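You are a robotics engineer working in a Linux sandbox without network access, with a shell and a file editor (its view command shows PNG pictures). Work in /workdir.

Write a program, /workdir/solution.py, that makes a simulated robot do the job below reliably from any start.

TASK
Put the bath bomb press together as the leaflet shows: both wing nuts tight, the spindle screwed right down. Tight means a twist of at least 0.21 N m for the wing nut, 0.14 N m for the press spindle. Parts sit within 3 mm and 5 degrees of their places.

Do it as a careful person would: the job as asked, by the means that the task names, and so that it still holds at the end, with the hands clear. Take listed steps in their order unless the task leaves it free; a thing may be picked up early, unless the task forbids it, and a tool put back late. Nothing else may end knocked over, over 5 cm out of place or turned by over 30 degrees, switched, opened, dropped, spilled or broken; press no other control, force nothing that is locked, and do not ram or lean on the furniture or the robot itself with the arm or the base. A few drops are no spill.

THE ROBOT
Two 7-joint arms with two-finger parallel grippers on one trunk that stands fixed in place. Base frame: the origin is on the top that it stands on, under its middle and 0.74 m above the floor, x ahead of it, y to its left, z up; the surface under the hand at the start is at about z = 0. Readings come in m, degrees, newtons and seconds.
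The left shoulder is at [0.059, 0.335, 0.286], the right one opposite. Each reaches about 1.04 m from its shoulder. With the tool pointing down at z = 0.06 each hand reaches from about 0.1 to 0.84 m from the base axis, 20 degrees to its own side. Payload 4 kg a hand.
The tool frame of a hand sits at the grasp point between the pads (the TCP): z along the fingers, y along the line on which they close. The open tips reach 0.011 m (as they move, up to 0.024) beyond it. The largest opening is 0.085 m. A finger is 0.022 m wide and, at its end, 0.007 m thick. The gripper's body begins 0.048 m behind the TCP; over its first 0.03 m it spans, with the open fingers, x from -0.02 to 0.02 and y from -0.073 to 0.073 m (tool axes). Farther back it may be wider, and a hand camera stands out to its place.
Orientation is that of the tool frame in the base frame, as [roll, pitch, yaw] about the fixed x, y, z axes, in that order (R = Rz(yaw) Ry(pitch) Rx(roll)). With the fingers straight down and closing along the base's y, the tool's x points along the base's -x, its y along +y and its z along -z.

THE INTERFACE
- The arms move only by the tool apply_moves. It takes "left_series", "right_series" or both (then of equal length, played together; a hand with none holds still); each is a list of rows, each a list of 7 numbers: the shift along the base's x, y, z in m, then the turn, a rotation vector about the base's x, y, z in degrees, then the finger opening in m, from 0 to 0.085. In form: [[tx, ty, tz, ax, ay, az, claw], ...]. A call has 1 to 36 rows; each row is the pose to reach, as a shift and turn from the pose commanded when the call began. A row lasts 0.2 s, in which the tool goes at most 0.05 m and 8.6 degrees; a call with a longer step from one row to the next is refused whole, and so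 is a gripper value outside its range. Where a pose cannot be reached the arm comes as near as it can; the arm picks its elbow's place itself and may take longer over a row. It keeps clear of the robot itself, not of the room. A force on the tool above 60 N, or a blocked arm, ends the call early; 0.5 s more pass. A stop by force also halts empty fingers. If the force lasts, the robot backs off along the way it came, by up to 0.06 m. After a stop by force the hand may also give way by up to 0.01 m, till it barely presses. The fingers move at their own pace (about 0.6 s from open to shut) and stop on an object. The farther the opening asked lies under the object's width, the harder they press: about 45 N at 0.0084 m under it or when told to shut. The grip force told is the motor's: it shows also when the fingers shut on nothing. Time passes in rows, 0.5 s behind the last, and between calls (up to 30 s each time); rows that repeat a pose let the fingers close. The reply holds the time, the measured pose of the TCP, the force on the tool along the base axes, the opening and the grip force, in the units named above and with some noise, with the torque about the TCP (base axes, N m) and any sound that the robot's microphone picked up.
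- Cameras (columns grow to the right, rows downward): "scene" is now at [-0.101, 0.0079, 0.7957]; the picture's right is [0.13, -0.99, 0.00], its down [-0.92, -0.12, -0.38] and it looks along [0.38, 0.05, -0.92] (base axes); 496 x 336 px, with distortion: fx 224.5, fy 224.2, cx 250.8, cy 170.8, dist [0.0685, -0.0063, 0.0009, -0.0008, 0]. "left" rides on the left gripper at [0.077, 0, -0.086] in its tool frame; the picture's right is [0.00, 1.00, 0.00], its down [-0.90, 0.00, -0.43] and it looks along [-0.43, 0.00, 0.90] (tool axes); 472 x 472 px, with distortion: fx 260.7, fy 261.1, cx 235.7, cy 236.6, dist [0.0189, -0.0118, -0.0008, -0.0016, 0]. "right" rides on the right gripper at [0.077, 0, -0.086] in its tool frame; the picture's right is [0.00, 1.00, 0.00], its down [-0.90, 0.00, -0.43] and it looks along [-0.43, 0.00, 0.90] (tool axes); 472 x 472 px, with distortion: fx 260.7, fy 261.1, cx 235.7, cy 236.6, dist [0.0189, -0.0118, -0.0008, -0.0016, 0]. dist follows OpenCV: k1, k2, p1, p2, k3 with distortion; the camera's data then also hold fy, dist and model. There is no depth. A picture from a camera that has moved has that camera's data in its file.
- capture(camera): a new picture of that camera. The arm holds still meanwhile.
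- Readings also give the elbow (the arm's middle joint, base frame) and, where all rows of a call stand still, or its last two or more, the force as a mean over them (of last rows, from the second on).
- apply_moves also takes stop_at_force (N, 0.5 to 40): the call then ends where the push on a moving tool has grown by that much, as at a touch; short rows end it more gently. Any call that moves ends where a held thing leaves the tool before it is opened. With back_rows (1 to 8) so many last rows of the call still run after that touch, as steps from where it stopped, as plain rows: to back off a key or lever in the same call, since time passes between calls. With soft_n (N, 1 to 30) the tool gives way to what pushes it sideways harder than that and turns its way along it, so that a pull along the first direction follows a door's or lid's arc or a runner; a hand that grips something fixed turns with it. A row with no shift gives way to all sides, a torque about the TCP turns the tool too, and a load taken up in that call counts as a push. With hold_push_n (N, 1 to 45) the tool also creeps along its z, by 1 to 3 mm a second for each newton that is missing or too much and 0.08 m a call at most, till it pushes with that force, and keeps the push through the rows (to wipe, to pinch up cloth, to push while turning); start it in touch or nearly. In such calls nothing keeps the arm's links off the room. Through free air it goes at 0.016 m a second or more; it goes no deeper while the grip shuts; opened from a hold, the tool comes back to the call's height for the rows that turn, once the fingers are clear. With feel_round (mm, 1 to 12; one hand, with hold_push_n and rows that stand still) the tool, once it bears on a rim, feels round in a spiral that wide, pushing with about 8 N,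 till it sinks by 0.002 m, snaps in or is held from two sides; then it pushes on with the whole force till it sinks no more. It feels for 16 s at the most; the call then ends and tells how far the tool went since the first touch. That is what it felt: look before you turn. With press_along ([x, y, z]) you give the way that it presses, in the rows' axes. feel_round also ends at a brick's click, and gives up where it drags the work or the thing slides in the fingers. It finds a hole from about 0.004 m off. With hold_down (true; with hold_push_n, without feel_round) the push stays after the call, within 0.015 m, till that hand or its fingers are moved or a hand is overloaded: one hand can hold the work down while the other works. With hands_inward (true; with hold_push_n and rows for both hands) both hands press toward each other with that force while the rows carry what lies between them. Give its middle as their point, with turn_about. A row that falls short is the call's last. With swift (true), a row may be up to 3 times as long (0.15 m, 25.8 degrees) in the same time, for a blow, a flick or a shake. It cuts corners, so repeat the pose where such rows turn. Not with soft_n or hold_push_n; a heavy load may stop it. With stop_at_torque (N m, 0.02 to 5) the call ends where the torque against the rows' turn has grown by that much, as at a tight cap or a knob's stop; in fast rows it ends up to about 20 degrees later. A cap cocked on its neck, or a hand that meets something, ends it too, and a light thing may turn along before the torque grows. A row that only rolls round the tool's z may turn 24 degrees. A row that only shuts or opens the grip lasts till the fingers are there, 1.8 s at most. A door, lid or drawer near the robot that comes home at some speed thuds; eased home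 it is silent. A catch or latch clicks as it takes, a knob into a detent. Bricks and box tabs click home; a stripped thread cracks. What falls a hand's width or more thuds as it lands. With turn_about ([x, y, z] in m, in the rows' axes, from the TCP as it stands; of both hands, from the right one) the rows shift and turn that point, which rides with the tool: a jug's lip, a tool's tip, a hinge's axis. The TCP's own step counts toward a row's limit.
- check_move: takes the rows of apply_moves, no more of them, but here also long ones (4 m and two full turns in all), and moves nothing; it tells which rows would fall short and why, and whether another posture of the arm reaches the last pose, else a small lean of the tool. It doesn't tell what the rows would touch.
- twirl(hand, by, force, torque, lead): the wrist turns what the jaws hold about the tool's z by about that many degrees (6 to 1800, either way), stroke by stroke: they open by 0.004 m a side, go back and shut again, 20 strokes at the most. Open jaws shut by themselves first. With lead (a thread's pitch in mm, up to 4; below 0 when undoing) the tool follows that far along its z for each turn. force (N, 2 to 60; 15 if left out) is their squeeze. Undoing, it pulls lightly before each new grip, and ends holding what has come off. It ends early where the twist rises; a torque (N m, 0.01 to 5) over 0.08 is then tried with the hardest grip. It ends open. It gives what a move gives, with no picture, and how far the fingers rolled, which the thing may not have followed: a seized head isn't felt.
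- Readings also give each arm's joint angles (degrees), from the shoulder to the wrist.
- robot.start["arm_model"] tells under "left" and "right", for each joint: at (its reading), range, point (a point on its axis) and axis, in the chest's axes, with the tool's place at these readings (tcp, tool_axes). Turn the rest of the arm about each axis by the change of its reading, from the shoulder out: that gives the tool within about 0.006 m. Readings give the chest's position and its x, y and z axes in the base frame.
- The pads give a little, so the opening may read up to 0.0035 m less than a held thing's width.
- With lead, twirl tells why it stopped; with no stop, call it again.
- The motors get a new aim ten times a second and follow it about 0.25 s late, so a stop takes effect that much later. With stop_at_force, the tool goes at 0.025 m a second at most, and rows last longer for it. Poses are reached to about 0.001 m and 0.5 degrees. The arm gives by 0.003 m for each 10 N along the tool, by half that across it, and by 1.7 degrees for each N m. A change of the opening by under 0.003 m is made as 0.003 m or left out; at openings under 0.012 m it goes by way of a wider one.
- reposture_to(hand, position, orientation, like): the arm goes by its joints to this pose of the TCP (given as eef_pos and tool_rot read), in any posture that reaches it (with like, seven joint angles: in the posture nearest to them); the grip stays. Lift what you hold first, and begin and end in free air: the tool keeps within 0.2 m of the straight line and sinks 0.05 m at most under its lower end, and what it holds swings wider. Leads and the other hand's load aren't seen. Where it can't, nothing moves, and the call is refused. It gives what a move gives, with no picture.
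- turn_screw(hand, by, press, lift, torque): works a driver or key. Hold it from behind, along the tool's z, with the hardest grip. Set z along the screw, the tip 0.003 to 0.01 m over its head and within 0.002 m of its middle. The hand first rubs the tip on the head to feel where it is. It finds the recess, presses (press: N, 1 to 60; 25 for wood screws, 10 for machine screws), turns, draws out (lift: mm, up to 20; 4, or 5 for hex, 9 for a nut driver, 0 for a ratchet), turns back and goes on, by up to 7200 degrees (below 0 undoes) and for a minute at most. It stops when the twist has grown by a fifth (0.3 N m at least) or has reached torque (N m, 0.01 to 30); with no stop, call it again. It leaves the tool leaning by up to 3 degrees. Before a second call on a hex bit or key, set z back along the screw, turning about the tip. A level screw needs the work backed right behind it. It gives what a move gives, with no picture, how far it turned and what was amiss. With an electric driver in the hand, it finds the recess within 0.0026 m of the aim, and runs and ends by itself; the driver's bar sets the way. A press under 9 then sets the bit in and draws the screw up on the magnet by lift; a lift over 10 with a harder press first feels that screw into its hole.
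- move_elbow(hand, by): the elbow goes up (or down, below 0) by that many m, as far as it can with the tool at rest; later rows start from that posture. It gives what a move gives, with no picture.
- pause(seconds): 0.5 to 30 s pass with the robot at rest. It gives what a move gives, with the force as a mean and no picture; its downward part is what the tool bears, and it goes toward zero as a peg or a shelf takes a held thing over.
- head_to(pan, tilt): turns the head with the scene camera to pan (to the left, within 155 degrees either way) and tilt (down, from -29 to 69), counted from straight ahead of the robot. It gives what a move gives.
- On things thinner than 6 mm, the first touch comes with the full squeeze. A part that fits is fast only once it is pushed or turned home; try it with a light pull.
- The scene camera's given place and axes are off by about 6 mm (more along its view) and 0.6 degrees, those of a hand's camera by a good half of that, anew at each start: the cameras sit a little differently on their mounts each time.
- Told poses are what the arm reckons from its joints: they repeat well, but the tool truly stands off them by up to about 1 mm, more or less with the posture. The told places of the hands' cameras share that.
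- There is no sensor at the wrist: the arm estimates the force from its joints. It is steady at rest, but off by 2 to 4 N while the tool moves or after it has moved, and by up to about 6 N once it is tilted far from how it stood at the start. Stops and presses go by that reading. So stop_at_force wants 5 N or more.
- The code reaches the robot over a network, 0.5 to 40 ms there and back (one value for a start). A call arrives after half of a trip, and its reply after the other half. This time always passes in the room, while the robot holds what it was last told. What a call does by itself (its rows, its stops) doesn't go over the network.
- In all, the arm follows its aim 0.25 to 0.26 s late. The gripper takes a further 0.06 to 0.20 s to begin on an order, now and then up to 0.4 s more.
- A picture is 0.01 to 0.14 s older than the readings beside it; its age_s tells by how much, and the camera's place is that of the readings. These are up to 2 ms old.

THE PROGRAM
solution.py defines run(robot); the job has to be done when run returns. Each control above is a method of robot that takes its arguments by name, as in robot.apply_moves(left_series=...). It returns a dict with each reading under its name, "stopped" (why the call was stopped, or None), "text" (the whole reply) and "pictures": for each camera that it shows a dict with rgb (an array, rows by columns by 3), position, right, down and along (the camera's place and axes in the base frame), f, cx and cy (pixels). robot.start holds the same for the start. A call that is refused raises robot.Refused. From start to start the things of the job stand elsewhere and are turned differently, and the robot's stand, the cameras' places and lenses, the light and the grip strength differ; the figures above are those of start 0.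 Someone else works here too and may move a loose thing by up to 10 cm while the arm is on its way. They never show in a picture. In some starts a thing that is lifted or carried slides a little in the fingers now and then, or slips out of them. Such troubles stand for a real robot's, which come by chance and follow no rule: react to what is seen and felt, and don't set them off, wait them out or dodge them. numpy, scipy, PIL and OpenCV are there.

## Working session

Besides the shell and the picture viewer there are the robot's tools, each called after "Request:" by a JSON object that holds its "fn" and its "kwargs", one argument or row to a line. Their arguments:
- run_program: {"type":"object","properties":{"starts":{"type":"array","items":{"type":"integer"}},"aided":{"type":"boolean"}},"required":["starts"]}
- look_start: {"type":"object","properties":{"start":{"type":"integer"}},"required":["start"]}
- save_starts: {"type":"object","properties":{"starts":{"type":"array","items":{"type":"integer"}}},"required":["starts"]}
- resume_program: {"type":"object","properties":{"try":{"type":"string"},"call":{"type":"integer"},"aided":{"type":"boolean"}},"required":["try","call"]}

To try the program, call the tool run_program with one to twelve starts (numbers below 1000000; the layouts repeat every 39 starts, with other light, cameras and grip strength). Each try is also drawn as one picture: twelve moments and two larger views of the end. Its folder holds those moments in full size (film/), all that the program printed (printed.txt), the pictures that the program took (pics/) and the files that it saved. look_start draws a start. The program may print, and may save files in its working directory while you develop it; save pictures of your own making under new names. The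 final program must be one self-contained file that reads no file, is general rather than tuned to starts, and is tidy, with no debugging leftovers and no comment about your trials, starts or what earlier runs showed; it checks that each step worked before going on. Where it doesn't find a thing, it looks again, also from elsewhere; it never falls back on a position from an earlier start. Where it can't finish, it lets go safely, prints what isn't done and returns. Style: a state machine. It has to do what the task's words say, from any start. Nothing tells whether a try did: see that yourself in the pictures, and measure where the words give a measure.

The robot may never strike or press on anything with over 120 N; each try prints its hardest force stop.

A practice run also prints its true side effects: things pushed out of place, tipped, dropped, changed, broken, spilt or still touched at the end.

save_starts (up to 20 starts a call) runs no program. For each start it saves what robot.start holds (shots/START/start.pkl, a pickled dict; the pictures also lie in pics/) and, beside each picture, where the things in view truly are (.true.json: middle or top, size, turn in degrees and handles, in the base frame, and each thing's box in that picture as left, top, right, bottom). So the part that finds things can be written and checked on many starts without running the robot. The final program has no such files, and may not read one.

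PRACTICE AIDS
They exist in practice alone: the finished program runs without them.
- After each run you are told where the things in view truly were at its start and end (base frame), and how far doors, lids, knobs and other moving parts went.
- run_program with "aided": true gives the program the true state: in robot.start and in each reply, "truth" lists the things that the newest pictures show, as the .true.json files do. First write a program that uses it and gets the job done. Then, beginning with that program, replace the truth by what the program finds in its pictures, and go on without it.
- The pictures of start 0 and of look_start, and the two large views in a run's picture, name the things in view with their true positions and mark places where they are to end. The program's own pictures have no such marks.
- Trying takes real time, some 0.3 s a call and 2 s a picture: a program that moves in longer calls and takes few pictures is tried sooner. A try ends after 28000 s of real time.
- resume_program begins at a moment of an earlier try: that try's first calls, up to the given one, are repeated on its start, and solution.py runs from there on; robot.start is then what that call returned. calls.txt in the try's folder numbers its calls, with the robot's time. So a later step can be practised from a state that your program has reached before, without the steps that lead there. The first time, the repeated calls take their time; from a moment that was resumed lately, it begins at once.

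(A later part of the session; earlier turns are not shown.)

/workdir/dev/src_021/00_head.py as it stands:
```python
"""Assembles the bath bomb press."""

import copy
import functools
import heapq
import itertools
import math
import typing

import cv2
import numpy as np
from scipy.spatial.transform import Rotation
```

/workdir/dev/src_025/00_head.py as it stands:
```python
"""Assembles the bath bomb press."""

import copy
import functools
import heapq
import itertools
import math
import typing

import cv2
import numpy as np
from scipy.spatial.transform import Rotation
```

```bash
cd /workdir; wc -l src/*.py; cat dev/build.py; cat dev/devtools.py; cat dev/auto.py; ls runs | tail -20
```

```text
    13 src/00_head.py
   206 src/10_geometry.py
    97 src/20_hand.py
   304 src/30_vision.py
    47 src/32_mount.py
    90 src/34_search.py
    88 src/40_things.py
    77 src/45_parts.py
   277 src/50_arm.py
   225 src/60_scene.py
   390 src/70_plans.py
   543 src/80_job.py
  2357 total
import sys,glob
parts=[open(f).read() for f in sorted(glob.glob('/workdir/src/*.py'))]
src='\n\n'.join(parts)
if len(sys.argv)>1:
    src+='\n\n'+open('/workdir/dev/devtools.py').read()
    for f in sys.argv[1:]:
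        src+='\n\n'+(open(f).read() if f.endswith('.py') else f)
open('/workdir/solution.py','w').write(src)
import pickle, time, os, sys, traceback
np.set_printoptions(precision=2,suppress=True,linewidth=200)
_print=print
def print(*a,**k):
    if not os.path.exists('log.pkl'): return _print(*a,**k)
    with open('dev.txt','a') as f: _print(*a,file=f)
NAMES={'base':'press base','leaflet':'leaflet','bar board':'bar and nut board','die board':'die and spring board','riser ring':'riser ring','lower die':'lower die','sleeve':'mould sleeve','upper die':'upper die','spring':'return spring','platen':'press platen','cross bar':'cross bar','wing nut':'wing nut','spindle':'press spindle'}
class Recorder:
    """dev only: streams every reply to log.pkl"""
    def __init__(s, robot, n=0):
        s.robot=robot; s.Refused=robot.Refused; s.n=n; s.start=robot.start; s.f=open('log.pkl','wb'); s.truth=robot.start.get('truth'); s.pics=[]
        pickle.dump(('start',{},s.start,n),s.f)
    def __getattr__(s,name):
        def f(**kw):
            s.n+=1
            try: r=getattr(s.robot,name)(**kw)
            except s.Refused as e: r=str(e); print('    REFUSED',name,r[:200])
            pickle.dump((name,kw,r,s.n),s.f); s.f.flush()
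            if isinstance(r,str): raise s.Refused(r)
            if name=='capture': s.truth=r.get('truth'); s.pics.append(s.n)
            elif name=='check_move':
                if 'short' in r['text']: print('    CHECK',s.n,r['text'][r['text'].find('(row'):][:130].replace('(1 is at the shoulder)',''))
            elif r.get('stopped') and 'as much as was asked' not in r['stopped']: print('    stop',s.n,str(r['stopped'])[:140])
            if 'sound' in r and r['sound']: print('    SOUND',s.n,r['sound'])
            if name=='reposture_to': print('    DETOUR')
            return r
        return f
VERBOSE_OFF=False
def find(truth,name): return [t for t in truth or [] if t['name']==name]
def devdraw(view,items,size=300,others=()):
    im=np.clip(view.rgb[:,:,::-1]*175,0,255).astype(np.uint8)
    pts=[view.project(sh.outline(p,view,others)[0]) for sh,p in items]
    a=np.concatenate(pts+[view.project(items[0][1][:3,3])[None]]); c=(a.min(0)+a.max(0))/2; crop=int(np.clip((a.max(0)-a.min(0)).max()*1.25,70,472))
    x0,y0=np.clip(c-crop/2,0,view.size-crop).astype(int); S=size/crop
    im=cv2.resize(im[y0:y0+crop,x0:x0+crop],(size,size),interpolation=cv2.INTER_CUBIC)
    for k,q in enumerate(pts):
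        for u in q: cv2.circle(im,tuple(np.round(((u-[x0,y0]+.5)*S-.5)*8).astype(int)),6,[(0,0,255),(0,255,0)][k%2],-1,cv2.LINE_AA,3)
    return im
class DevJob(Job):
    def enter(self,state):
        r=self.rig.robot; name=state.__name__
        print(f"[{r.n} t={self.rig.readings['time_s']:.0f} cpu={time.process_time():.0f}] {self.step} {name} {self.part.name if self.part else ''}",flush=True)
        self.checkpoint(name)
        if getattr(self,'until',None)==(self.step,name): return None
        nxt=state()
        if name=='survey':
            sc=self.scene
            print('   ',[(t.name[:6],None if t.pose is None else (*t.middle.round().astype(int).tolist(),round(tilt_of(t.pose)))) for t in [sc.leaflet,sc.base,sc.bar_board,sc.die_board,*sc.parts]])
        if name=='locate' and self.plan and nxt==self.approach:
            p=self.plan; print(f'    plan {p.arm.side} cost {p.cost:.1f} w {p.grasps.width:.0f} lean {lean_of(p.tool):.0f} yaw {lean_and_yaw(p.tool)[1]:.0f} to {p.site.anchor.name} {p.site.in_press}')
        return nxt
    def checkpoint(self,name):
        r=self.rig.robot; self.rig.robot=None; rd=self.rig.readings; self.rig.readings={k:v for k,v in rd.items() if k!='pictures'}
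        class P(pickle.Pickler):
            def persistent_id(s,o):
                if isinstance(o,(Shape,Kind)):
                    for k,v in globals().items():
                        if v is o: return k
                    for k,v in KINDS.items():
                        if v is o: return 'KINDS[%r]'%k
                if isinstance(o,type) and o.__module__==Job.__module__: return o.__name__
        os.makedirs('cp',exist_ok=True)
        try:
            with open(f'cp/{r.n:04d}_{self.step}_{name}.pkl','wb') as f: P(f).dump((name,self.__dict__))
        finally: self.rig.robot=r; self.rig.readings=rd
    def note(self,what,*w):
        if len(w)==4 and isinstance(w[3],list) and isinstance(w[3][0],View):
            merit,a,b,views=w; sh={'base':BASE,'block':BLOCK_FACE,'guide':what=='guide' and self.scene.part(self.part.kind.guide).shape}.get(what) or self.part.shape
            d=carry(b,sh.middle)-carry(a,sh.middle); o=f'    {what} {merit:.2f} moved {d} turned {turn_of(b[:3,:3]@a[:3,:3].T)}'
            if what=='held':
                T=find(self.rig.robot.truth,NAMES[self.part.name]); m=carry(self.arm.pose@b,sh.middle)
                if T: u=min(T,key=lambda u:np.linalg.norm(m-1000*np.array(u['centre']))); o+=f' | vs truth {m-1000*np.array(u["centre"])} tilt {tilt_of(self.arm.pose@b):.1f}/{u["tilt"]}'
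            if what=='seen':
                T=find(self.rig.robot.truth,NAMES[self.part.name])
                if T: u=min(T,key=lambda u:np.linalg.norm(carry(b,sh.middle)-1000*np.array(u['centre']))); o+=f' | vs truth {carry(b,sh.middle)-1000*np.array(u["centre"])} tilt {tilt_of(b):.1f}/{u["tilt"]}'
            print(o)
            os.makedirs('fits',exist_ok=True); others=[] if what=='held' else [s for s in self.scene.standing({'base':self.scene.base,'block':self.scene.bar_board,'guide':what=='guide' and self.scene.part(self.part.kind.guide)}.get(what) or self.part)]
            cv2.imwrite(f'fits/{self.rig.robot.n:04d}_{what}.jpg',np.hstack([devdraw(v,[(sh,b)],others=others) for v in views]))
        else: print('   ',what,*[round(x,2) if isinstance(x,float) else x for x in w])
def load_checkpoint(path):
    class U(pickle.Unpickler):
        def persistent_load(s,k): return eval(k,globals())
    name,d=U(open(path,'rb')).load(); sc=d['scene']; sc.fixtures=[sc.base,sc.leaflet,sc.bar_board,sc.die_board]; d.setdefault('drawn',{'base'})
    return name,d
def dev_job(robot,cls=None,resume=None):
    cls=cls or DevJob
    if not resume: job=cls(Recorder(robot)); return job,job.survey
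    name,d=load_checkpoint(resume); job=cls.__new__(cls); job.__dict__.update(d)
    job.rig.robot=Recorder(robot,int(os.path.basename(resume)[:4]))
    if 'left_eef_pos' in robot.start: job.rig.readings=robot.start
    return job,getattr(job,name)
def dev_loop(job,state):
    while state:
        job.states+=1
        if job.states>getattr(job,'most',MOST_STATES) and job.held is None: state=job.finish
        try: state=job.enter(state)
        except Setback as e: print('    SETBACK',e); job.trouble=str(e); state=job.recover if state!=job.finish else None
def run(robot):
    job,state=dev_job(robot); job.most=45; dev_loop(job,state)
def run(robot):
    import glob
    path=None
    if robot.start['time_s']>0:
        for f in sorted(glob.glob('/workdir/runs/*/dev.txt')):
            for l in open(f):
                w=l.replace('[','').replace(']','').split()
                if l.startswith("[") and "t=" in l and abs(float(w[1][2:])-robot.start['time_s'])<3:
                    p=f'{os.path.dirname(f)}/cp/{int(w[0]):04d}_{w[3]}_{w[4]}.pkl'
                    if os.path.exists(p) and path is None:
                        r=load_checkpoint(p)[1]['rig'].readings
                        if all(np.allclose(r[k],robot.start[k],atol=.0006) for k in('left_eef_pos','right_eef_pos')): path=p
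        print('resuming',path); assert path
    job,state=dev_job(robot,resume=path); job.most=45; dev_loop(job,state)
025_start18
025_start19
025_start2
025_start3
025_start4
025_start7
026_start19
026_start22
026_start26
026_start33
026_start4
026_start7
027_start45
027_start47
027_start48
027_start50
027_start51
027_start53
027_start54
027_start77
```

```bash
cd /workdir; cat src/00_head.py src/10_geometry.py src/20_hand.py
```

```text
"""Assembles the bath bomb press."""

import contextlib
import copy
import functools
import heapq
import itertools
import math
import typing

import cv2
import numpy as np
from scipy.spatial.transform import Rotation
# ---------------------------------------------------------------- geometry
# Lengths are in mm, angles in degrees; a pose is a 4 x 4 matrix.

X, Y, Z = np.eye(3)


def unit(v):
    return v / np.maximum(np.linalg.norm(v, axis=-1, keepdims=True), 1e-9)


def cross(a, b):
    return a[..., (1, 2, 0)] * b[..., (2, 0, 1)] - a[..., (2, 0, 1)] * b[..., (1, 2, 0)]


def turn(vector):
    return cv2.Rodrigues(np.radians(vector))[0]


def turn_of(matrix):
    return Rotation.from_matrix(matrix).as_rotvec(degrees=True)


def pose(place=(0, 0, 0), axes=None):
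    result = np.eye(4)
    result[:3, 3] = place
    if axes is not None:
        result[:3, :3] = axes
    return result


def spun(vector):
    return pose(axes=turn(vector))


def inverse(p):
    return pose(-p[:3, :3].T @ p[:3, 3], p[:3, :3].T)


def carry(p, points):
    return np.asarray(points, float) @ p[:3, :3].T + p[:3, 3]


def shifted(p, shift):
    return pose(p[:3, 3] + shift, p[:3, :3])


def apart(a, b):
    """Distance and angle between two poses."""
    return (np.linalg.norm(a[:3, 3] - b[:3, 3]),
            np.linalg.norm(turn_of(a[:3, :3] @ b[:3, :3].T)))


def between(a, b, share):
    return pose(a[:3, 3] + share * (b[:3, 3] - a[:3, 3]),
                turn(share * turn_of(b[:3, :3] @ a[:3, :3].T)) @ a[:3, :3])


def line(a, b, step, angle=8.0):
    """Poses on the straight way from a (left out) to b."""
    distance, swing = apart(a, b)
    count = max(1, math.ceil(max(distance / step, swing / angle)))
    return [between(a, b, k / count) for k in range(1, count + 1)]


def tilt_of(p):
    return math.degrees(math.acos(np.clip(p[2, 2], -1, 1)))


def yaw_of(p):
    return math.degrees(math.atan2(p[1, 0], p[0, 0]))


def wrap(angle, period=360.0):
    return (angle + period / 2) % period - period / 2


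def swing_onto(a, b):
    """The least turn that takes direction a to direction b."""
    axis = cross(a, b)
    if np.linalg.norm(axis) < 1e-9 and a @ b < 0:
        return turn(180 * unit(cross(a, X if abs(a[0]) < 0.9 else Y)))
    return turn(unit(axis) * math.degrees(math.atan2(np.linalg.norm(axis), a @ b)))


def pointing_down(yaw):
    """Tool axes with the fingers straight down and the camera on the side of yaw."""
    return turn(Z * yaw) @ np.diag([1.0, -1.0, -1.0])


def lean_and_yaw(tool):
    """A tool's axes as a yaw while pointing down, followed by a lean (a rotation vector)."""
    lean = swing_onto(-Z, tool[:3, 2])
    return turn_of(lean), yaw_of(lean.T @ tool[:3, :3])


def about(point, vector):
    """The motion that turns things about a point."""
    return pose(point) @ spun(vector) @ pose(-np.asarray(point))


class Solid:
    """A box, or a cylinder about its z (a tube if it has a bore)."""

    def __init__(self, frame, half, is_round=False, bore=0.0):
        self.frame, self.half = frame, np.asarray(half, float)
        self.is_round, self.bore = is_round, bore

    def at(self, p):
        return Solid(p @ self.frame, self.half, self.is_round, self.bore)

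    def bounds(self):
        reach = np.abs(self.frame[:3, :3]) @ self.half
        return [*(self.frame[:3, 3] - reach).tolist(), *(self.frame[:3, 3] + reach).tolist()]

    def local(self, points):
        return (points - self.frame[:3, 3]) @ self.frame[:3, :3]

    def distance(self, points):
        x, y, z = np.abs(self.local(points)).T
        if self.is_round:
            radius = np.hypot(x, y)
            gaps = [radius - self.half[0], self.bore - radius if self.bore else -1e3, z - self.half[2]]
        else:
            gaps = [x - self.half[0], y - self.half[1], z - self.half[2]]
        outside = np.sqrt(sum(np.maximum(gap, 0) ** 2 for gap in gaps))
        return outside + np.minimum(functools.reduce(np.maximum, gaps), 0)

    def hides(self, points, eye, slack=0.0):
        """Which of the points does the solid, shrunk by slack, hide from the eye?"""
        start = self.local(points)
        way = self.local(eye) - start
        way[np.abs(way) < 1e-9] = 1e-9
        half = np.maximum(self.half - slack, 0.01)
        flat = slice(2, 3) if self.is_round else slice(0, 3)
        ends = np.stack([(sign * half[flat] - start[:, flat]) / way[:, flat] for sign in (-1, 1)])
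        enter, leave = np.maximum(ends.min(0).max(1), 0), np.minimum(ends.max(0).min(1), 1)
        if not self.is_round:
            return enter < leave
        a, b = (way[:, :2] ** 2).sum(1), (way[:, :2] * start[:, :2]).sum(1)

        def crossing(radius):
            root = np.sqrt(np.maximum(b * b - a * ((start[:, :2] ** 2).sum(1) - radius ** 2), 0))
            return (-b - root) / a, (-b + root) / a

        first, last = crossing(half[0])
        enter, leave = np.maximum(enter, first), np.minimum(leave, last)
        if not self.bore:
            return enter < leave
        first, last = crossing(self.bore + slack)
        return (enter < leave) & ((enter < first) | (leave > last))

    def skin(self, spacing):
        """Points all over the surface."""
        def marks(h):
            return np.linspace(-h, h, max(2, math.ceil(2 * h / spacing) + 1))

        if self.is_round:
            radius, height = self.half[0], self.half[2]
            rings = [(radius, z) for z in marks(height)]
            rings += [(r, z) for r in np.arange(radius - spacing, self.bore, -spacing)
                      for z in (-height, height)]
            points = np.concatenate([circle(r, z, max(6, math.ceil(6.3 * r / spacing)))
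                                     for r, z in rings])
        else:
            points = np.stack(np.meshgrid(*map(marks, self.half)), -1).reshape(-1, 3)
            points = points[(np.abs(points) >= self.half - 1e-6).any(1)]
        return carry(self.frame, points)


def circle(radius, z, count):
    angles = np.arange(count) * 2 * np.pi / count
    return np.stack([radius * np.cos(angles), radius * np.sin(angles), np.full(count, z)], -1)


def box(xs, ys, zs):
    spans = np.array([xs, ys, zs], float)
    return Solid(pose(spans.mean(1)), np.abs(spans[:, 1] - spans[:, 0]) / 2)


def cylinder(radius, low, high, x=0.0, y=0.0, bore=0.0):
    return Solid(pose((x, y, (low + high) / 2)), (radius, radius, (high - low) / 2), True, bore)


def rod(a, b, radius):
    return Solid(pose((a + b) / 2, swing_onto(Z, unit(b - a))), (radius, radius, np.linalg.norm(b - a) / 2), True)


def clearance(points, solids, limit=40.0):
    """The least distance from the points to the solids, up to a limit."""
    low, high = points.min(0).tolist(), points.max(0).tolist()
    for solid in solids:
        x0, y0, z0, x1, y1, z1 = solid.bounds
        if max(x0 - high[0], y0 - high[1], z0 - high[2], low[0] - x1, low[1] - y1, low[2] - z1) < limit:
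            limit = min(limit, float(solid.distance(points).min()))
    return limit


def height_over(points, floors):
    """How high the lowest of the points stands over the level boxes under it."""
    gaps = [math.inf]
    for floor in floors:
        local = floor.local(points)
        over = (np.abs(local[:, :2]) < floor.half[:2] - 2).all(1) & (local[:, 2] > -floor.half[2] - 2)
        gaps.extend(local[over, 2] - floor.half[2])
    return min(gaps)
# ---------------------------------------------------------------- the robot's shape and reach

FULL_OPENING = 85.0


def tip_reach(opening):
    """How far the fingertips stand beyond the TCP."""
    return math.sqrt(57.0 ** 2 - (opening / 2 - 6) ** 2) - 32.8


def finger_solids(opening):
    inner, tip = opening / 2, tip_reach(opening)
    spans = [((-11, 11), (inner, inner + 7.5), (tip - 38, tip)),
             ((-9, 9), (inner + 7, inner + 14), (tip - 40, tip - 7)),
             ((-20, 20), (max(inner, 5), inner + 31), (tip - 55, tip - 37)),
             ((-20, 20), (8, 62 + opening / 7), (-92, tip - 52))]
    return [box(xs, side * np.array(ys), zs) for xs, ys, zs in spans for side in (-1, 1)]


BODY_SOLIDS = [box((-20, 20), (-22, 22), (-60, -48)), box((-30, 30), (-43, 43), (-102, -58)),
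               cylinder(39, -150, -100), box((62, 99), (-15, 15), (-116, -79)), box((36, 66), (-8, 8), (-124, -100)),
               box((36, 80), (-48, 48), (-162, -133)), box((-59, -36), (-19, 19), (-119, -80)),
               cylinder(46, -350, -150)]


@functools.lru_cache(maxsize=None)
def hand_skin(opening):
    """Groups of points that stand for the hand in the tool frame, each with the mm to add to its gaps.

    The pads, which are placed exactly, get a bonus; the wrist is given by its axis.
    """
    fingers = finger_solids(opening)
    return ((np.concatenate([s.skin(4.5) for s in fingers[:4]]), 3.1),
            (np.concatenate([s.skin(10) for s in fingers[4:] + BODY_SOLIDS[:2]]), 0.0),
            (np.concatenate([s.skin(12) for s in BODY_SOLIDS[2:-1]] + [circle(46, -150, 20)]), 0.0),
            (np.linspace((0, 0, -175), (0, 0, -325), 8), -46.0))


def hand_gap(tool, opening, solids, limit=25.0):
    """How near the hand comes to the solids, up to a limit."""
    for points, bonus in hand_skin(round(opening)):
        limit = clearance(carry(tool, points), solids, limit - bonus) + bonus
    return limit


def euler_zyz(r):
    """Angles about z, y and z, of the two sets the one whose last is nearer to 0."""
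    first, last = math.atan2(r[1, 2], r[0, 2]), math.atan2(r[2, 1], -r[2, 0])
    angles = np.degrees([first, math.acos(np.clip(r[2, 2], -1, 1)), last])
    return angles if abs(angles[2]) <= 90 else wrap(angles * [1, -1, 1] + [180, 0, 180])


class Chain:
    """An arm's kinematics: three joints at the shoulder, an elbow, three at the wrist."""

    def __init__(self, model, chest):
        self.points, self.axes = [], []
        moved = chest
        for point, axis, angle in zip(model["point"], model["axis"], model["at"]):
            point, axis = 1000 * np.array(point), unit(np.array(axis))
            self.points.append(carry(moved, point))
            self.axes.append(moved[:3, :3] @ axis)
            moved = moved @ pose(point) @ spun(-angle * axis) @ pose(-point)
        self.stretched = moved @ pose(1000 * np.array(model["tcp"]), np.array(model["tool_axes"]).T)
        self.limits = np.array(model["range"], float)
        self.signs = np.sign(np.sum(self.axes, axis=1))
        self.shoulder = np.array([*self.points[0][:2], self.points[1][2]])
        self.upper = self.points[3][2] - self.points[1][2]
        self.fore = self.points[5][2] - self.points[3][2]
        self.hand = self.stretched[2, 3] - self.points[5][2]

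    def tool(self, joints):
        moves = [about(point, axis * angle) for point, axis, angle in zip(self.points, self.axes, joints)]
        return functools.reduce(np.matmul, [*moves, self.stretched])

    def solve(self, tool):
        """Joint angles and the forearm's ends, with the elbow at its top; None if out of reach."""
        wrist = tool[:3, 3] - self.hand * tool[:3, 2]
        span = np.linalg.norm(wrist - self.shoulder)
        along = (wrist - self.shoulder) / span
        foot = (self.upper ** 2 - self.fore ** 2 + span ** 2) / (2 * span)
        if foot >= self.upper:
            return None
        elbow = self.shoulder + along * foot + unit(Z - along * along[2]) * math.sqrt(self.upper ** 2 - foot ** 2)
        upper, fore = unit(elbow - self.shoulder), unit(wrist - elbow)
        hinge = unit(cross(upper, fore))
        at_shoulder = np.stack([cross(hinge, upper), hinge, upper], 1)
        at_elbow = np.stack([cross(hinge, fore), hinge, fore], 1)
        at_wrist = at_elbow.T @ tool[:3, :3] @ self.stretched[:3, :3].T
        bend = math.degrees(math.acos(np.clip(upper @ fore, -1, 1)))
        joints = np.r_[euler_zyz(at_shoulder), bend, -euler_zyz(at_wrist.T)[::-1]]
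        return joints * self.signs, elbow, wrist

    def slack(self, joints):
        """Degrees left to the nearest end of a joint's range, to a straight elbow or to a wrist that flips over."""
        room = np.minimum(joints - self.limits[:, 0], self.limits[:, 1] - joints)
        return min(*room[:6], room[6] / 2, joints[3] - 20, 135 - abs(joints[4]), joints[5] - 8)
```

```bash
cd /workdir; cat src/80_job.py
```

```text
# ---------------------------------------------------------------- the job, as a state machine

# How far a fit may stray: a part in the hand, one in the press.
STEADY = (1.0, 0.3, 1.5, 0.4, 1.0, 0.4)
IN_PRESS = (1.5, 1.5, 1.5, 1.0, 1.0, 3.0)

# Where a hand looks down from, for the left side: x, y and yaw. Each new survey takes the next round.
ROUNDS = (((330, 410, 50), (360, 250, 0), (330, 90, -50), (300, 50, -140)),
          ((380, 470, 110), (390, 300, 60), (370, 140, 100), (340, -20, 20), (280, 120, -90)),
          ((330, 520, -20), (350, 340, -70), (380, 190, -120), (260, 60, -170), (250, -60, -60)))

SURE_SEAT = 0.26  # the merit with which a part counts as seen in the press
MOST_STATES = 120  # for one step of the leaflet
SURE_TWIST = 0.25  # N m by which the last strokes' twists, summed, must exceed the least; the arm judges them roughly
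GIVE = 0.12  # mm by which the hand stands off a thread's axis for each N of side force


class Job:
    """Each state is a method that returns the next state."""

    def __init__(self, robot):
        self.rig, self.scene = Rig(robot), Scene()
        self.step = self.states = self.surveys = self.misses = 0
        self.arm = self.part = self.plan = self.place = self.drag = None
        self.drawn = set()  # what has been drawn away from the robot; once is all that the job allows
        self.gripped = self.held = None  # the part's pose in the hand, at first and now
        self.base_lost = self.tightened = False
        self.merit, self.trouble = 0.0, "it took too many tries"

    def run(self):
        state = self.survey
        while state:
            self.states += 1
            if self.states > MOST_STATES and self.held is None:
                state = self.finish
            try:
                state = self.enter(state)
            except Setback as setback:
                self.note("SETBACK", setback)
                self.trouble = str(setback)
                state = self.recover if state != self.finish else None

    def enter(self, state):
        return state()

    def note(self, *words):
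        pass

    # -- moving and looking

    def obstacles(self, arm, without=None):
        return self.scene.solids(without) + self.rig.other(arm).solids

    def use(self, arm):
        """Makes an arm the working one and takes the other out of its way."""
        other = self.rig.other(arm)
        if apart(other.pose, other.home)[0] > 20:
            other.travel(other.home, self.obstacles(other))
        self.arm = arm

    def go(self, goal, then=()):
        load = None if self.held is None else carry(self.held, self.part.shape.skin)
        self.arm.travel(goal, self.obstacles(self.arm), then, load)

    def look(self, poses):
        views = []
        for p in poses:
            self.go(p)
            views.append(self.view())
        return views

    def inspect(self):
        """Two close views of the part."""
        return self.look(itertools.islice(lookouts(self.arm, self.part, self.obstacles(self.arm, self.part)), 2))

    def view(self):
        """A view from the working hand; what it holds is measured anew in it."""
        view = self.arm.view()
        if self.held is not None:
            self.check_grip()
            self.measure_held(view)
            view.blinds += self.part.shape.at(self.arm.pose @ self.held)
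        return view

    @property
    def holding(self):
        return self.held is not None and self.arm.width > self.arm.opening + min(2.5, self.plan.grasps.width / 3)

    def check_grip(self):
        if not self.holding:
            raise Setback(f"the {self.part.name} is not in the fingers")

    def likeliest(self, starts, views):
        """The best fit of the held part from starts that each come with a doubt."""
        fits = [(doubt, fit(self.part.shape, start, views, STEADY, (3, 2, 1.5, 1.5))) for doubt, start in starts]
        return max(fits, key=lambda pair: pair[1].support * math.sqrt(pair[1].count) / (1 + pair[0]))[1]

    def measure_held(self, view):
        """Finds the held part in the hand, also where it has slid or swung since it was gripped."""
        views = [view.moved(inverse(self.arm.pose))]
        down, pads = -self.arm.pose[2, :3] * [1, 0, 1], Z * (tip_reach(self.arm.width) - 8)
        starts = [(0.0, self.held)]
        for slide, swing in itertools.product((0, 3, 6, 9, 12, -3), (0, 3, -3, 6, -6, 10, -10, 15, -15, 21, -21)):
            doubt = 0.07 + 0.1 * (slide < 0) + 0.15 * (swing != 0) + abs(swing) / 100
            starts.append((doubt / (1 + self.misses), shifted(about(pads, Y * swing) @ self.gripped, down * slide)))
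        found = self.likeliest(starts, views)
        if found.support < 0.42:
            found = self.likeliest([(0.0, found.pose)] + [(0.25, shifted(found.pose, X * aside)) for aside in range(-32, 33, 4)], views)
        self.note("held", found.support, self.held, found.pose, views)
        if found.support > 0.3 * (1 - (self.states / MOST_STATES) ** 2):
            self.held = found.pose
        elif self.plan.site.anchor is not self.scene.table:
            raise Setback(f"the {self.part.name} does not lie in the fingers as it should")

    def measure_base(self, views):
        scene = self.scene
        found = fit(BASE, scene.base.pose, views, (3, 3, 1.5, 0.15, 0.15, 1.5), (6, 4, 2.5, 1.5, 1.5),
                    scene.screens(scene.base))
        self.note("base", found.support, scene.base.pose, found.pose, views)
        if found.support < 0.3:
            self.base_lost = True
            raise Setback("the base is not where it was")
        scene.put_base(found.pose)

    def measure_site(self, views, place):
        """Where the views put a place of the site, lined up with what guides the part there."""
        scene, site = self.scene, self.plan.site
        if site.anchor is scene.bar_board:
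            found = fit(BLOCK_FACE, site.anchor.pose, views, (3, 3, 1.5, 0.3, 0.3, 1), CLOSE)
            self.note("block", found.support, site.anchor.pose, found.pose, views)
            site.anchor.pose = found.pose
        elif site.anchor is scene.base:
            self.measure_base(views)
        place = site.anchor.pose @ place
        if site.in_press and self.part.kind.guide:
            guide = scene.part(self.part.kind.guide)
            found = fit(guide.shape, guide.pose, views, (1, 1, 0.5, 0.3, 0.3, 0.3), (2.5, 1.5, 1.5), scene.screens(guide))
            self.note("guide", found.support, guide.pose, found.pose, views)
            guide.pose = found.pose
            top = carry(guide.pose, Z * guide.shape.skin[:, 2].max())
            place[:2, 3] += (top - carry(place, Z * site.depth))[:2]
        return place

    # -- planning

    @property
    def seat(self):
        """Where the part of this step belongs."""
        name, x = STEPS[self.step]
        return self.scene.base.pose @ pose((x, 0, KINDS[name].seat))

    def on_thread(self, part):
        x, y, z = (inverse(self.seat) @ part.pose)[:3, 3]
        thread = part.kind.thread
        return bool(thread) and math.hypot(x, y) < 3 and -5 < z < thread.start - part.kind.seat + 1 and tilt_of(part.pose) < 8

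    def seated(self, part):
        x, y, z = part.middle - carry(self.seat, part.shape.middle)
        return math.hypot(x, y) < 4 and abs(z) < (12 if part.kind.drop else 3) and tilt_of(part.pose) < 4

    def at_seat(self, p, reach=15.0):
        """Whether a pose lies over or under the place of this step's part."""
        return np.linalg.norm((p - self.seat)[:2, 3]) < reach

    def spots(self, near, arms):
        return [spot for arm in arms for spot in free_spots(self.scene, self.part, near, arm)]

    def berth(self, without=None):
        """The best place of the planned site for the part as it lies in the hand."""
        site = self.plan.site
        for _, index in berths(self.arm, self.held, self.plan.grasps.width, site, self.obstacles(self.arm, without)):
            return site.places[index]
        raise Setback(f"there is no way to set the {self.part.name} down")

    def plan_onward(self, part):
        """Plans to take a part to the press or, failing that, to right it if it lies; or None."""
        if is_lying_nut(part.name, part.pose):
            return None
        arms, scene, solids, grasps = self.rig.arms, self.scene, self.scene.solids(self.part), list(true_grasps(part))
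        if self.on_thread(part):
            return plan_grasp(arms, part, grasps, thread_site(part), solids)
        plan = plan_grasp(arms, part, grasps, press_site(scene, part.kind, STEPS[self.step][1]), solids)
        if plan or tilt_of(part.pose) < 20:
            return plan
        if part.name == "spindle" and tilt_of(part.pose) < 120 and scene.bar_board.pose is not None:
            return plan_grasp(arms, part, grasps, block_site(scene), solids)
        site = table_site(scene, part, part.pose, self.spots(part.middle, arms), righting=True)
        return site and plan_grasp(arms, part, grasps, site, solids)

    def plan_aside(self):
        """Plans to lay the part on the bare table; or None."""
        part = self.part
        site = table_site(self.scene, part, part.pose, self.spots(part.middle, self.rig.arms))
        grasps = hub_grasps(part) if is_lying_nut(part.name, part.pose) else [*true_grasps(part), *rough_grasps(part)]
        return site and plan_grasp(self.rig.arms, part, grasps, site, self.scene.solids(part))

    def with_way_onward(self, plan):
        """The plan, with a stop on the way put where the part can go onward from."""
        site, laid = plan.site, copy.copy(self.part)
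        places = berths(plan.arm, plan.held, plan.grasps.width, site, self.scene.solids(self.part), 2.0)
        for _, index in itertools.islice(places, 0 if site.in_press else 60):
            laid.pose = laid.come_to_rest(site.anchor.pose @ site.places[index])
            if self.plan_onward(laid):
                return plan._replace(site=site._replace(costs=site.costs - 30 * (np.arange(len(site.places)) == index)))
        return plan

    # -- states

    def survey(self):
        """Looks over the table from above with both hands."""
        rig, views = self.rig, []
        skyline = [box((-1000, 2000), (-1500, 1500), (-100, 285)), *TRUNK]
        for arm in sorted(rig.arms, key=lambda arm: -arm.outward * arm.pose[1, 3]):
            arm.move(shifted(arm.pose, Z * max(0.0, 330 - arm.pose[2, 3])), 40)
            if arm is not self.arm or self.held is None:
                arm.opening = FULL_OPENING
            arm.travel(arm.home, skyline + rig.other(arm).solids)
        stations = ROUNDS[self.surveys % len(ROUNDS)]
        self.surveys += 1
        for arm in rig.arms:
            if arm.opening == FULL_OPENING:
                snaps = []
                for x, y, yaw in stations:
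                    arm.travel(pose((x, 20 + arm.outward * y, 330), pointing_down(arm.outward * yaw)),
                               skyline + rig.other(arm).solids)
                    snaps.append(arm.snap())
                arm.travel(arm.home, skyline + rig.other(arm).solids)
                if arm.mount is None:
                    arm.calibrate(snaps)
                views += map(arm.view, snaps)
        self.scene.read(views, self.part if self.held is not None else None)
        self.base_lost = False
        return self.choose if self.held is None else self.carry

    def choose(self):
        """Picks the part for the leaflet's next step."""
        if self.step == len(STEPS):
            return self.finish
        name = STEPS[self.step][0]
        loose = [part for part in self.scene.parts if part.name == name and not part.in_press and part.pose is not None]
        if not loose or self.scene.base.pose is None:
            raise Setback(f"the {'base' if loose else name} is not in sight")
        self.part = min(loose, key=lambda part: (not self.at_seat(part.pose), tilt_of(part.pose)))
        drag = self.step == 0 and "base" not in self.drawn and plan_base_drag(self.rig.arms, self.scene)
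        self.drag = self.scene.base, drag
        return self.make_room if drag else self.locate

    def make_room(self):
        """Draws the base or a board a few cm away from the robot."""
        thing, (arm, start, end) = self.drag
        self.use(arm)
        arm.opening = DRAG_OPENING
        self.go(backed(start, 60), [start, end])
        if arm.feel(start, 5, 8) > 3:
            raise Setback(f"the hand met something on its way to the {thing.name}")
        self.drawn.add(thing.name)
        arm.set_opening(0)
        arm.feel(end, 4, 25)
        self.note("drew", (arm.pose - start)[:3, 3], arm.width, arm.reading("force"))
        arm.set_opening(DRAG_OPENING)
        arm.move(backed(arm.pose, 60), 10)
        return self.survey

    def locate(self):
        """Looks at the part closely from several sides and plans how to take it."""
        part, before, views, found = self.part, self.part.middle, [], None
        plan = self.plan_onward(part)
        arms = sorted(self.rig.arms, key=lambda arm: (plan and arm is not plan.arm, abs(arm.home[1, 3] - before[1])))
        self.merit = 0.0
        for arm in arms * 2:
            if self.merit > 0.33 or len(views) > 3:
                break
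            self.use(arm)
            arm.opening = max(arm.opening, 60)
            views += self.inspect()
            if len(views) > 1:
                if self.at_seat(part.pose):
                    self.measure_base(views)
                self.merit, found = self.scene.find_near(part, views)
                self.note("seen", self.merit, part.pose, found, views)
        if self.merit < 0.2 or (self.merit < SURE_SEAT and self.at_seat(found)):
            part.pose = None
            return self.choose
        part.pose = found
        if np.linalg.norm(part.middle - before) > 25:
            return self.locate
        if self.seated(part) and (self.tightened or not part.kind.thread):
            return self.advance
        plan = self.plan_onward(part)
        if plan is None and self.on_thread(part):
            raise Setback(f"there is no way to turn the {part.name}")
        drag = not plan and "bar board" not in self.drawn and plan_board_drag(self.rig.arms, self.scene, part)
        if drag:
            self.drag = self.scene.bar_board, drag
            return self.make_room
        plan = plan or self.plan_aside()
        if plan is None:
            return self.nudge
        self.plan = plan if is_lying_nut(part.name, part.pose) else self.with_way_onward(plan)
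        return self.approach

    def nudge(self):
        """Shoves a part away from what keeps the fingers from it."""
        part = self.part
        push = plan_push(self.rig.arms, part, self.scene.solids(part))
        if push is None:
            raise Setback(f"there is no way to take the {part.name}")
        arm, start, end = push
        self.use(arm)
        arm.opening = 0.0
        self.go(shifted(start, 45 * Z), [start, end])
        arm.set_opening(0)
        if arm.feel(start, 5, 7) > 3:
            raise Setback(f"the hand met something beside the {part.name}")
        arm.feel(end, 3, 10)
        part.pose = shifted(part.pose, (arm.pose - start)[:3, 3] * [0.85, 0.85, 0])
        arm.move(shifted(arm.pose, unit((start - end)[:3, 3]) * 3), 3)
        arm.move(shifted(arm.pose, 45 * Z), 10)
        return self.locate

    def approach(self):
        """Stands off the part with open fingers and takes a last look at it."""
        part, plan = self.part, self.plan
        self.use(plan.arm)
        plan.arm.opening = plan.opening
        self.go(backed(plan.tool, STANDOFF), [plan.tool])
        views, screens = [self.view()], self.scene.screens(part)
        found = fit(part.shape, plan.grasps.pose, views, (2, 2, 0.2, 0.1, 0.1, 0.3), (3, 2, 1.5), screens)
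        self.note("seen", found.support, plan.grasps.pose, found.pose, views)
        if found.support < 0.45 and found.support * part.shape.colour_match(found.pose, views, screens) < 0.35 * self.merit:
            return self.locate
        shift = (found.pose - plan.grasps.pose)[:3, 3] * [1, 1, 0]
        part.pose = shifted(plan.grasps.pose, shift)
        self.plan = plan._replace(tool=shifted(plan.tool, shift), grasps=plan.grasps._replace(pose=part.pose))
        return self.grasp

    def grasp(self):
        part, plan, arm = self.part, self.plan, self.arm
        width = plan.grasps.width
        arm.move(backed(plan.tool, 40), 12)
        if arm.feel(backed(plan.tool, 3), 5, 8) > 3:
            raise Setback(f"the hand met something on its way to the {part.name}")
        arm.feel(plan.tool, 3, 8)
        held = shifted(plan.held, ((inverse(arm.pose) @ part.pose) - plan.held)[:3, 3] * [1, 0, 1])
        self.note("at", (arm.pose - plan.tool)[:3, 3])
        arm.set_opening(width - 10)
        self.note("gripped", arm.width, arm.reading("grasp_force"), arm.reading("force"))
        if not -6 < arm.width - width < 3:
            arm.set_opening(plan.opening)
            arm.move(backed(arm.pose, 30), 8)
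            return self.locate
        self.gripped, self.held, self.misses = held, held, 0
        if plan.site.anchor is part:
            self.place = part.pose @ self.berth(part)
            return self.screw
        lift = 38 if part.name in ("spring", "spindle") else 18
        if self.at_seat(part.pose):
            lift = max(lift, part.kind.entry + 10 - part.pose[2, 3])
        part.pose = None
        arm.move(shifted(arm.pose, Z * lift), 6)
        self.check_grip()
        return self.hand_over if is_lying_nut(part.name, plan.grasps.pose) else self.carry

    def hand_over(self):
        """Passes a nut that lay on its side to the other hand, which can stand it up."""
        giver, taker, part = self.arm, self.rig.other(self.arm), self.part
        self.view()
        hold = wing_hold(giver, self.held)
        site = table_site(self.scene, part, pose(MEETING), self.spots(np.array(MEETING), [taker]))
        if hold is None or site is None:
            return self.carry
        self.look([meeting(giver) @ inverse(self.held @ hold)])
        nut = giver.pose @ self.held
        taker.opening = WING_OPENING
        taker.travel(backed(nut @ hold, 50), self.obstacles(taker), [nut @ hold])
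        if taker.feel(nut @ hold, 4, 8) < 3:
            taker.set_opening(0)
        self.note("taken", taker.width, (taker.pose - nut @ hold)[:3, 3], taker.reading("force"))
        if not 1 < taker.width < WING_THICKNESS + 2:
            taker.set_opening(WING_OPENING)
            taker.move(backed(taker.pose, 50), 8)
            raise Setback(f"the other hand did not get hold of the {part.name}")
        self.arm = taker
        self.gripped = self.held = inverse(taker.pose) @ nut
        grasps = Grasps(0, WING_THICKNESS, 0, pose(), [hold])
        self.plan = self.with_way_onward(Plan(0, taker, grasps, hold, WING_OPENING, site))
        giver.set_opening(HUB + 10)
        giver.move(backed(giver.pose, 50), 8)
        return self.carry

    def carry(self):
        """Brings the part over its site and measures both."""
        arm, site, views = self.arm, self.plan.site, []
        self.use(arm)
        solids = self.obstacles(arm)
        place = self.berth()
        above = shifted(site.anchor.pose @ place, Z * (site.depth + 14))
        if site.anchor is not self.scene.table:
            views += self.look([vantage(arm, shifted(above @ inverse(self.held), 20 * Z), above[:3, 3] - 14 * Z,
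                                        arm.width, solids, carry(self.held, self.part.shape.skin))])
        self.go(above @ inverse(self.held), [shifted(above @ inverse(self.held), -Z * (site.depth + 14))])
        self.place = self.measure_site([*views, self.view()], place)
        return self.insert

    def insert(self):
        """Lowers the part into its place, feeling round for the way in where it sticks."""
        arm, site, up = self.arm, self.plan.site, self.plan.site.anchor.pose[:3, 2]
        seat = self.place @ inverse(self.held)
        hover = shifted(seat, up * (site.depth + 3))
        arm.move(hover, 8)
        if site.depth:
            arm.settle(hover)
        beyond = (0 if self.part.kind.drop else 2.5) if site.depth else 5
        rows = line(arm.pose, shifted(seat, up * max(site.depth - 6, 0)), 1.5)
        for attempt in range(3):
            self.check_grip()
            arm.play(rows + line(rows[-1], shifted(seat, -up * beyond), 4.0), stop_at_force=11 if site.depth else 6)
            short = (arm.pose - seat)[2, 3]
            self.note("inserted", short, (arm.pose - seat)[:2, 3], arm.reading("force"))
            self.check_grip()
            if short < (8 if site.anchor is self.scene.table else max(3.2, site.screwed * attempt * site.depth / 5)):
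                return self.screw if site.screwed else self.release
            if site.depth and attempt < 2:
                arm.play([arm.pose] * 2, hold_push_n=9, feel_round=3, press_along=(-up).tolist())
                self.note("felt", (arm.pose - seat)[:3, 3])
                if np.linalg.norm((arm.pose - seat)[:2, 3]) > 6:
                    break
            rows = [arm.pose]
        arm.move(shifted(arm.pose, up * (site.depth + 14 - (arm.pose - seat)[2, 3])), 6)
        raise Setback(f"the {self.part.name} did not go home")

    def screw(self):
        """Turns the part down its thread, stroke by stroke, until the twist says that it is tight."""
        arm, part, thread = self.arm, self.part, self.part.kind.thread
        axis, lead, width = self.seat[:3, 2], thread.pitch / 360, self.plan.grasps.width
        place, part.pose, self.held = self.place, self.place, None
        depth, turned, proof, narrowest = (place - self.seat)[2, 3], 0.0, 0.0, arm.width

        def moved(angle, sunk):
            return pose(-axis * min(sunk, depth + 0.5)) @ about(place[:3, 3], -axis * angle)

        def phase():
            return wrap(lean_and_yaw(place @ inverse(self.gripped))[1] - lean_and_yaw(arm.pose)[1] - 90) + 90

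        for _ in range(round(depth / lead / STROKE) + 16):
            begun = phase()
            pace = 8.0 if depth - lead * (turned + STROKE) > 1 else 0.5 + thread.heave * 0.75
            angles = np.linspace(0, STROKE - begun, 2 + int((STROKE - begun) / pace))[1:]
            stopped = arm.play([moved(angle, lead * angle) @ arm.pose for angle in angles], stop_at_torque=0.3)
            if stopped:
                arm.play([arm.pose @ spun(Z * thread.heave * share) for share in (0.5, 1, 1, 1)])
            elif phase() < STROKE - 15:
                break
            turned, pried, narrowest = turned + phase() - begun, arm.width - narrowest, min(narrowest, arm.width)
            part.pose = moved(phase(), lead * turned) @ place
            self.note("stroke", phase() - begun, depth - lead * turned, arm.width, arm.reading("force"))
            force, twist = arm.let_go(thread.opening)
            self.note("twist", twist)
            proof = max(0.0, proof + twist - thread.tight)
            if stopped and (proof > SURE_TWIST or (pried > 1.5 and twist > thread.tight / 2)):
                part.pose, self.tightened = shifted(part.pose, Z * (self.seat - part.pose)[2, 3]), True
                arm.move(backed(arm.pose, 35), 8)
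                return self.verify
            if phase() > STROKE - 15:
                place = shifted(place, GIVE * force * [1, 1, 0])
                back = [arm.pose @ spun(-Z * angle) for angle in np.linspace(0, STROKE, 10)[1:]]
                arm.play(back + line(back[-1], moved(phase() - STROKE, lead * turned) @ place @ inverse(self.gripped), 5))
            arm.set_opening(width - 10)
            if abs(arm.width - width) > 8:
                break
        self.trouble = f"the {part.name} does not get tight"
        arm.set_opening(thread.opening)
        arm.move(backed(arm.pose, 35), 8)
        return self.locate

    def release(self):
        arm, part, site = self.arm, self.part, self.plan.site
        part.pose = part.come_to_rest(self.place @ pose(-Z * part.kind.drop * site.in_press))
        arm.set_opening(self.plan.grasps.width + 10)
        self.held = None
        arm.move(backed(arm.pose, 35), 8)
        return self.verify if site.in_press else self.locate

    def verify(self):
        """Sees that the part sits in its place."""
        part, scene, views = self.part, self.scene, self.inspect()
        part.in_press = True
        self.measure_base(views)
        guesses = [part.pose]
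        if part.kind.thread:
            guesses += [part.pose @ spun(Z * slip) for slip in range(15, part.kind.period, 15)]
        elif part.kind.drop:
            guesses += [shifted(part.pose, beside) for beside in circle(17, 0, 12)]
        merit, part.pose = scene.best(part, guesses, views, IN_PRESS, CLOSE[1:])
        self.note("seen", merit, self.seat, part.pose, views)
        if merit > SURE_SEAT and self.seated(part):
            return self.advance
        part.in_press, self.trouble = False, f"the {part.name} does not sit in its place"
        return self.locate

    def advance(self):
        self.part.in_press, self.tightened = True, False
        self.step, self.states = self.step + 1, 0
        return self.choose

    def recover(self):
        """Gets clear after a setback: has another go with what is in the hand, or looks over the table again."""
        arm, part = self.arm, self.part
        if self.holding:
            self.misses += 1
            site = table_site(self.scene, part, self.plan.grasps.pose, self.spots(arm.pose[:3, 3], [arm]))
            if self.misses > 5 or (self.misses > 2 and site is None):
                return self.lower
            if self.misses > 2:
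                self.plan = self.plan._replace(site=site)
            return self.survey if self.base_lost else self.carry
        if self.held is not None:
            lost, self.held = arm.pose @ self.held, None
            arm.set_opening(self.plan.grasps.width + 10)
            if self.plan.site.in_press and not part.kind.thread and self.at_seat(lost, 4):
                part.pose = shifted(lost, (self.seat - lost)[:3, 3])
                return self.verify
        if arm is not None:
            arm.move(backed(arm.pose, 30), 8)
        return self.survey

    def lower(self):
        """As a last resort, sets the part down on whatever is under it."""
        arm, self.held = self.arm, None
        arm.feel(shifted(arm.pose, -Z * arm.pose[2, 3]), 5, 7)
        arm.set_opening(self.plan.grasps.width + 10)
        return self.recover

    def finish(self):
        if self.step < len(STEPS):
            print(f"Not done ({self.trouble}):", ", ".join(name for name, _ in STEPS[self.step:]))
        for arm in self.rig.arms:
            if apart(arm.pose, arm.home)[0] > 20:
                arm.travel(arm.home, self.obstacles(arm))


def run(robot):
    Job(robot).run()
```

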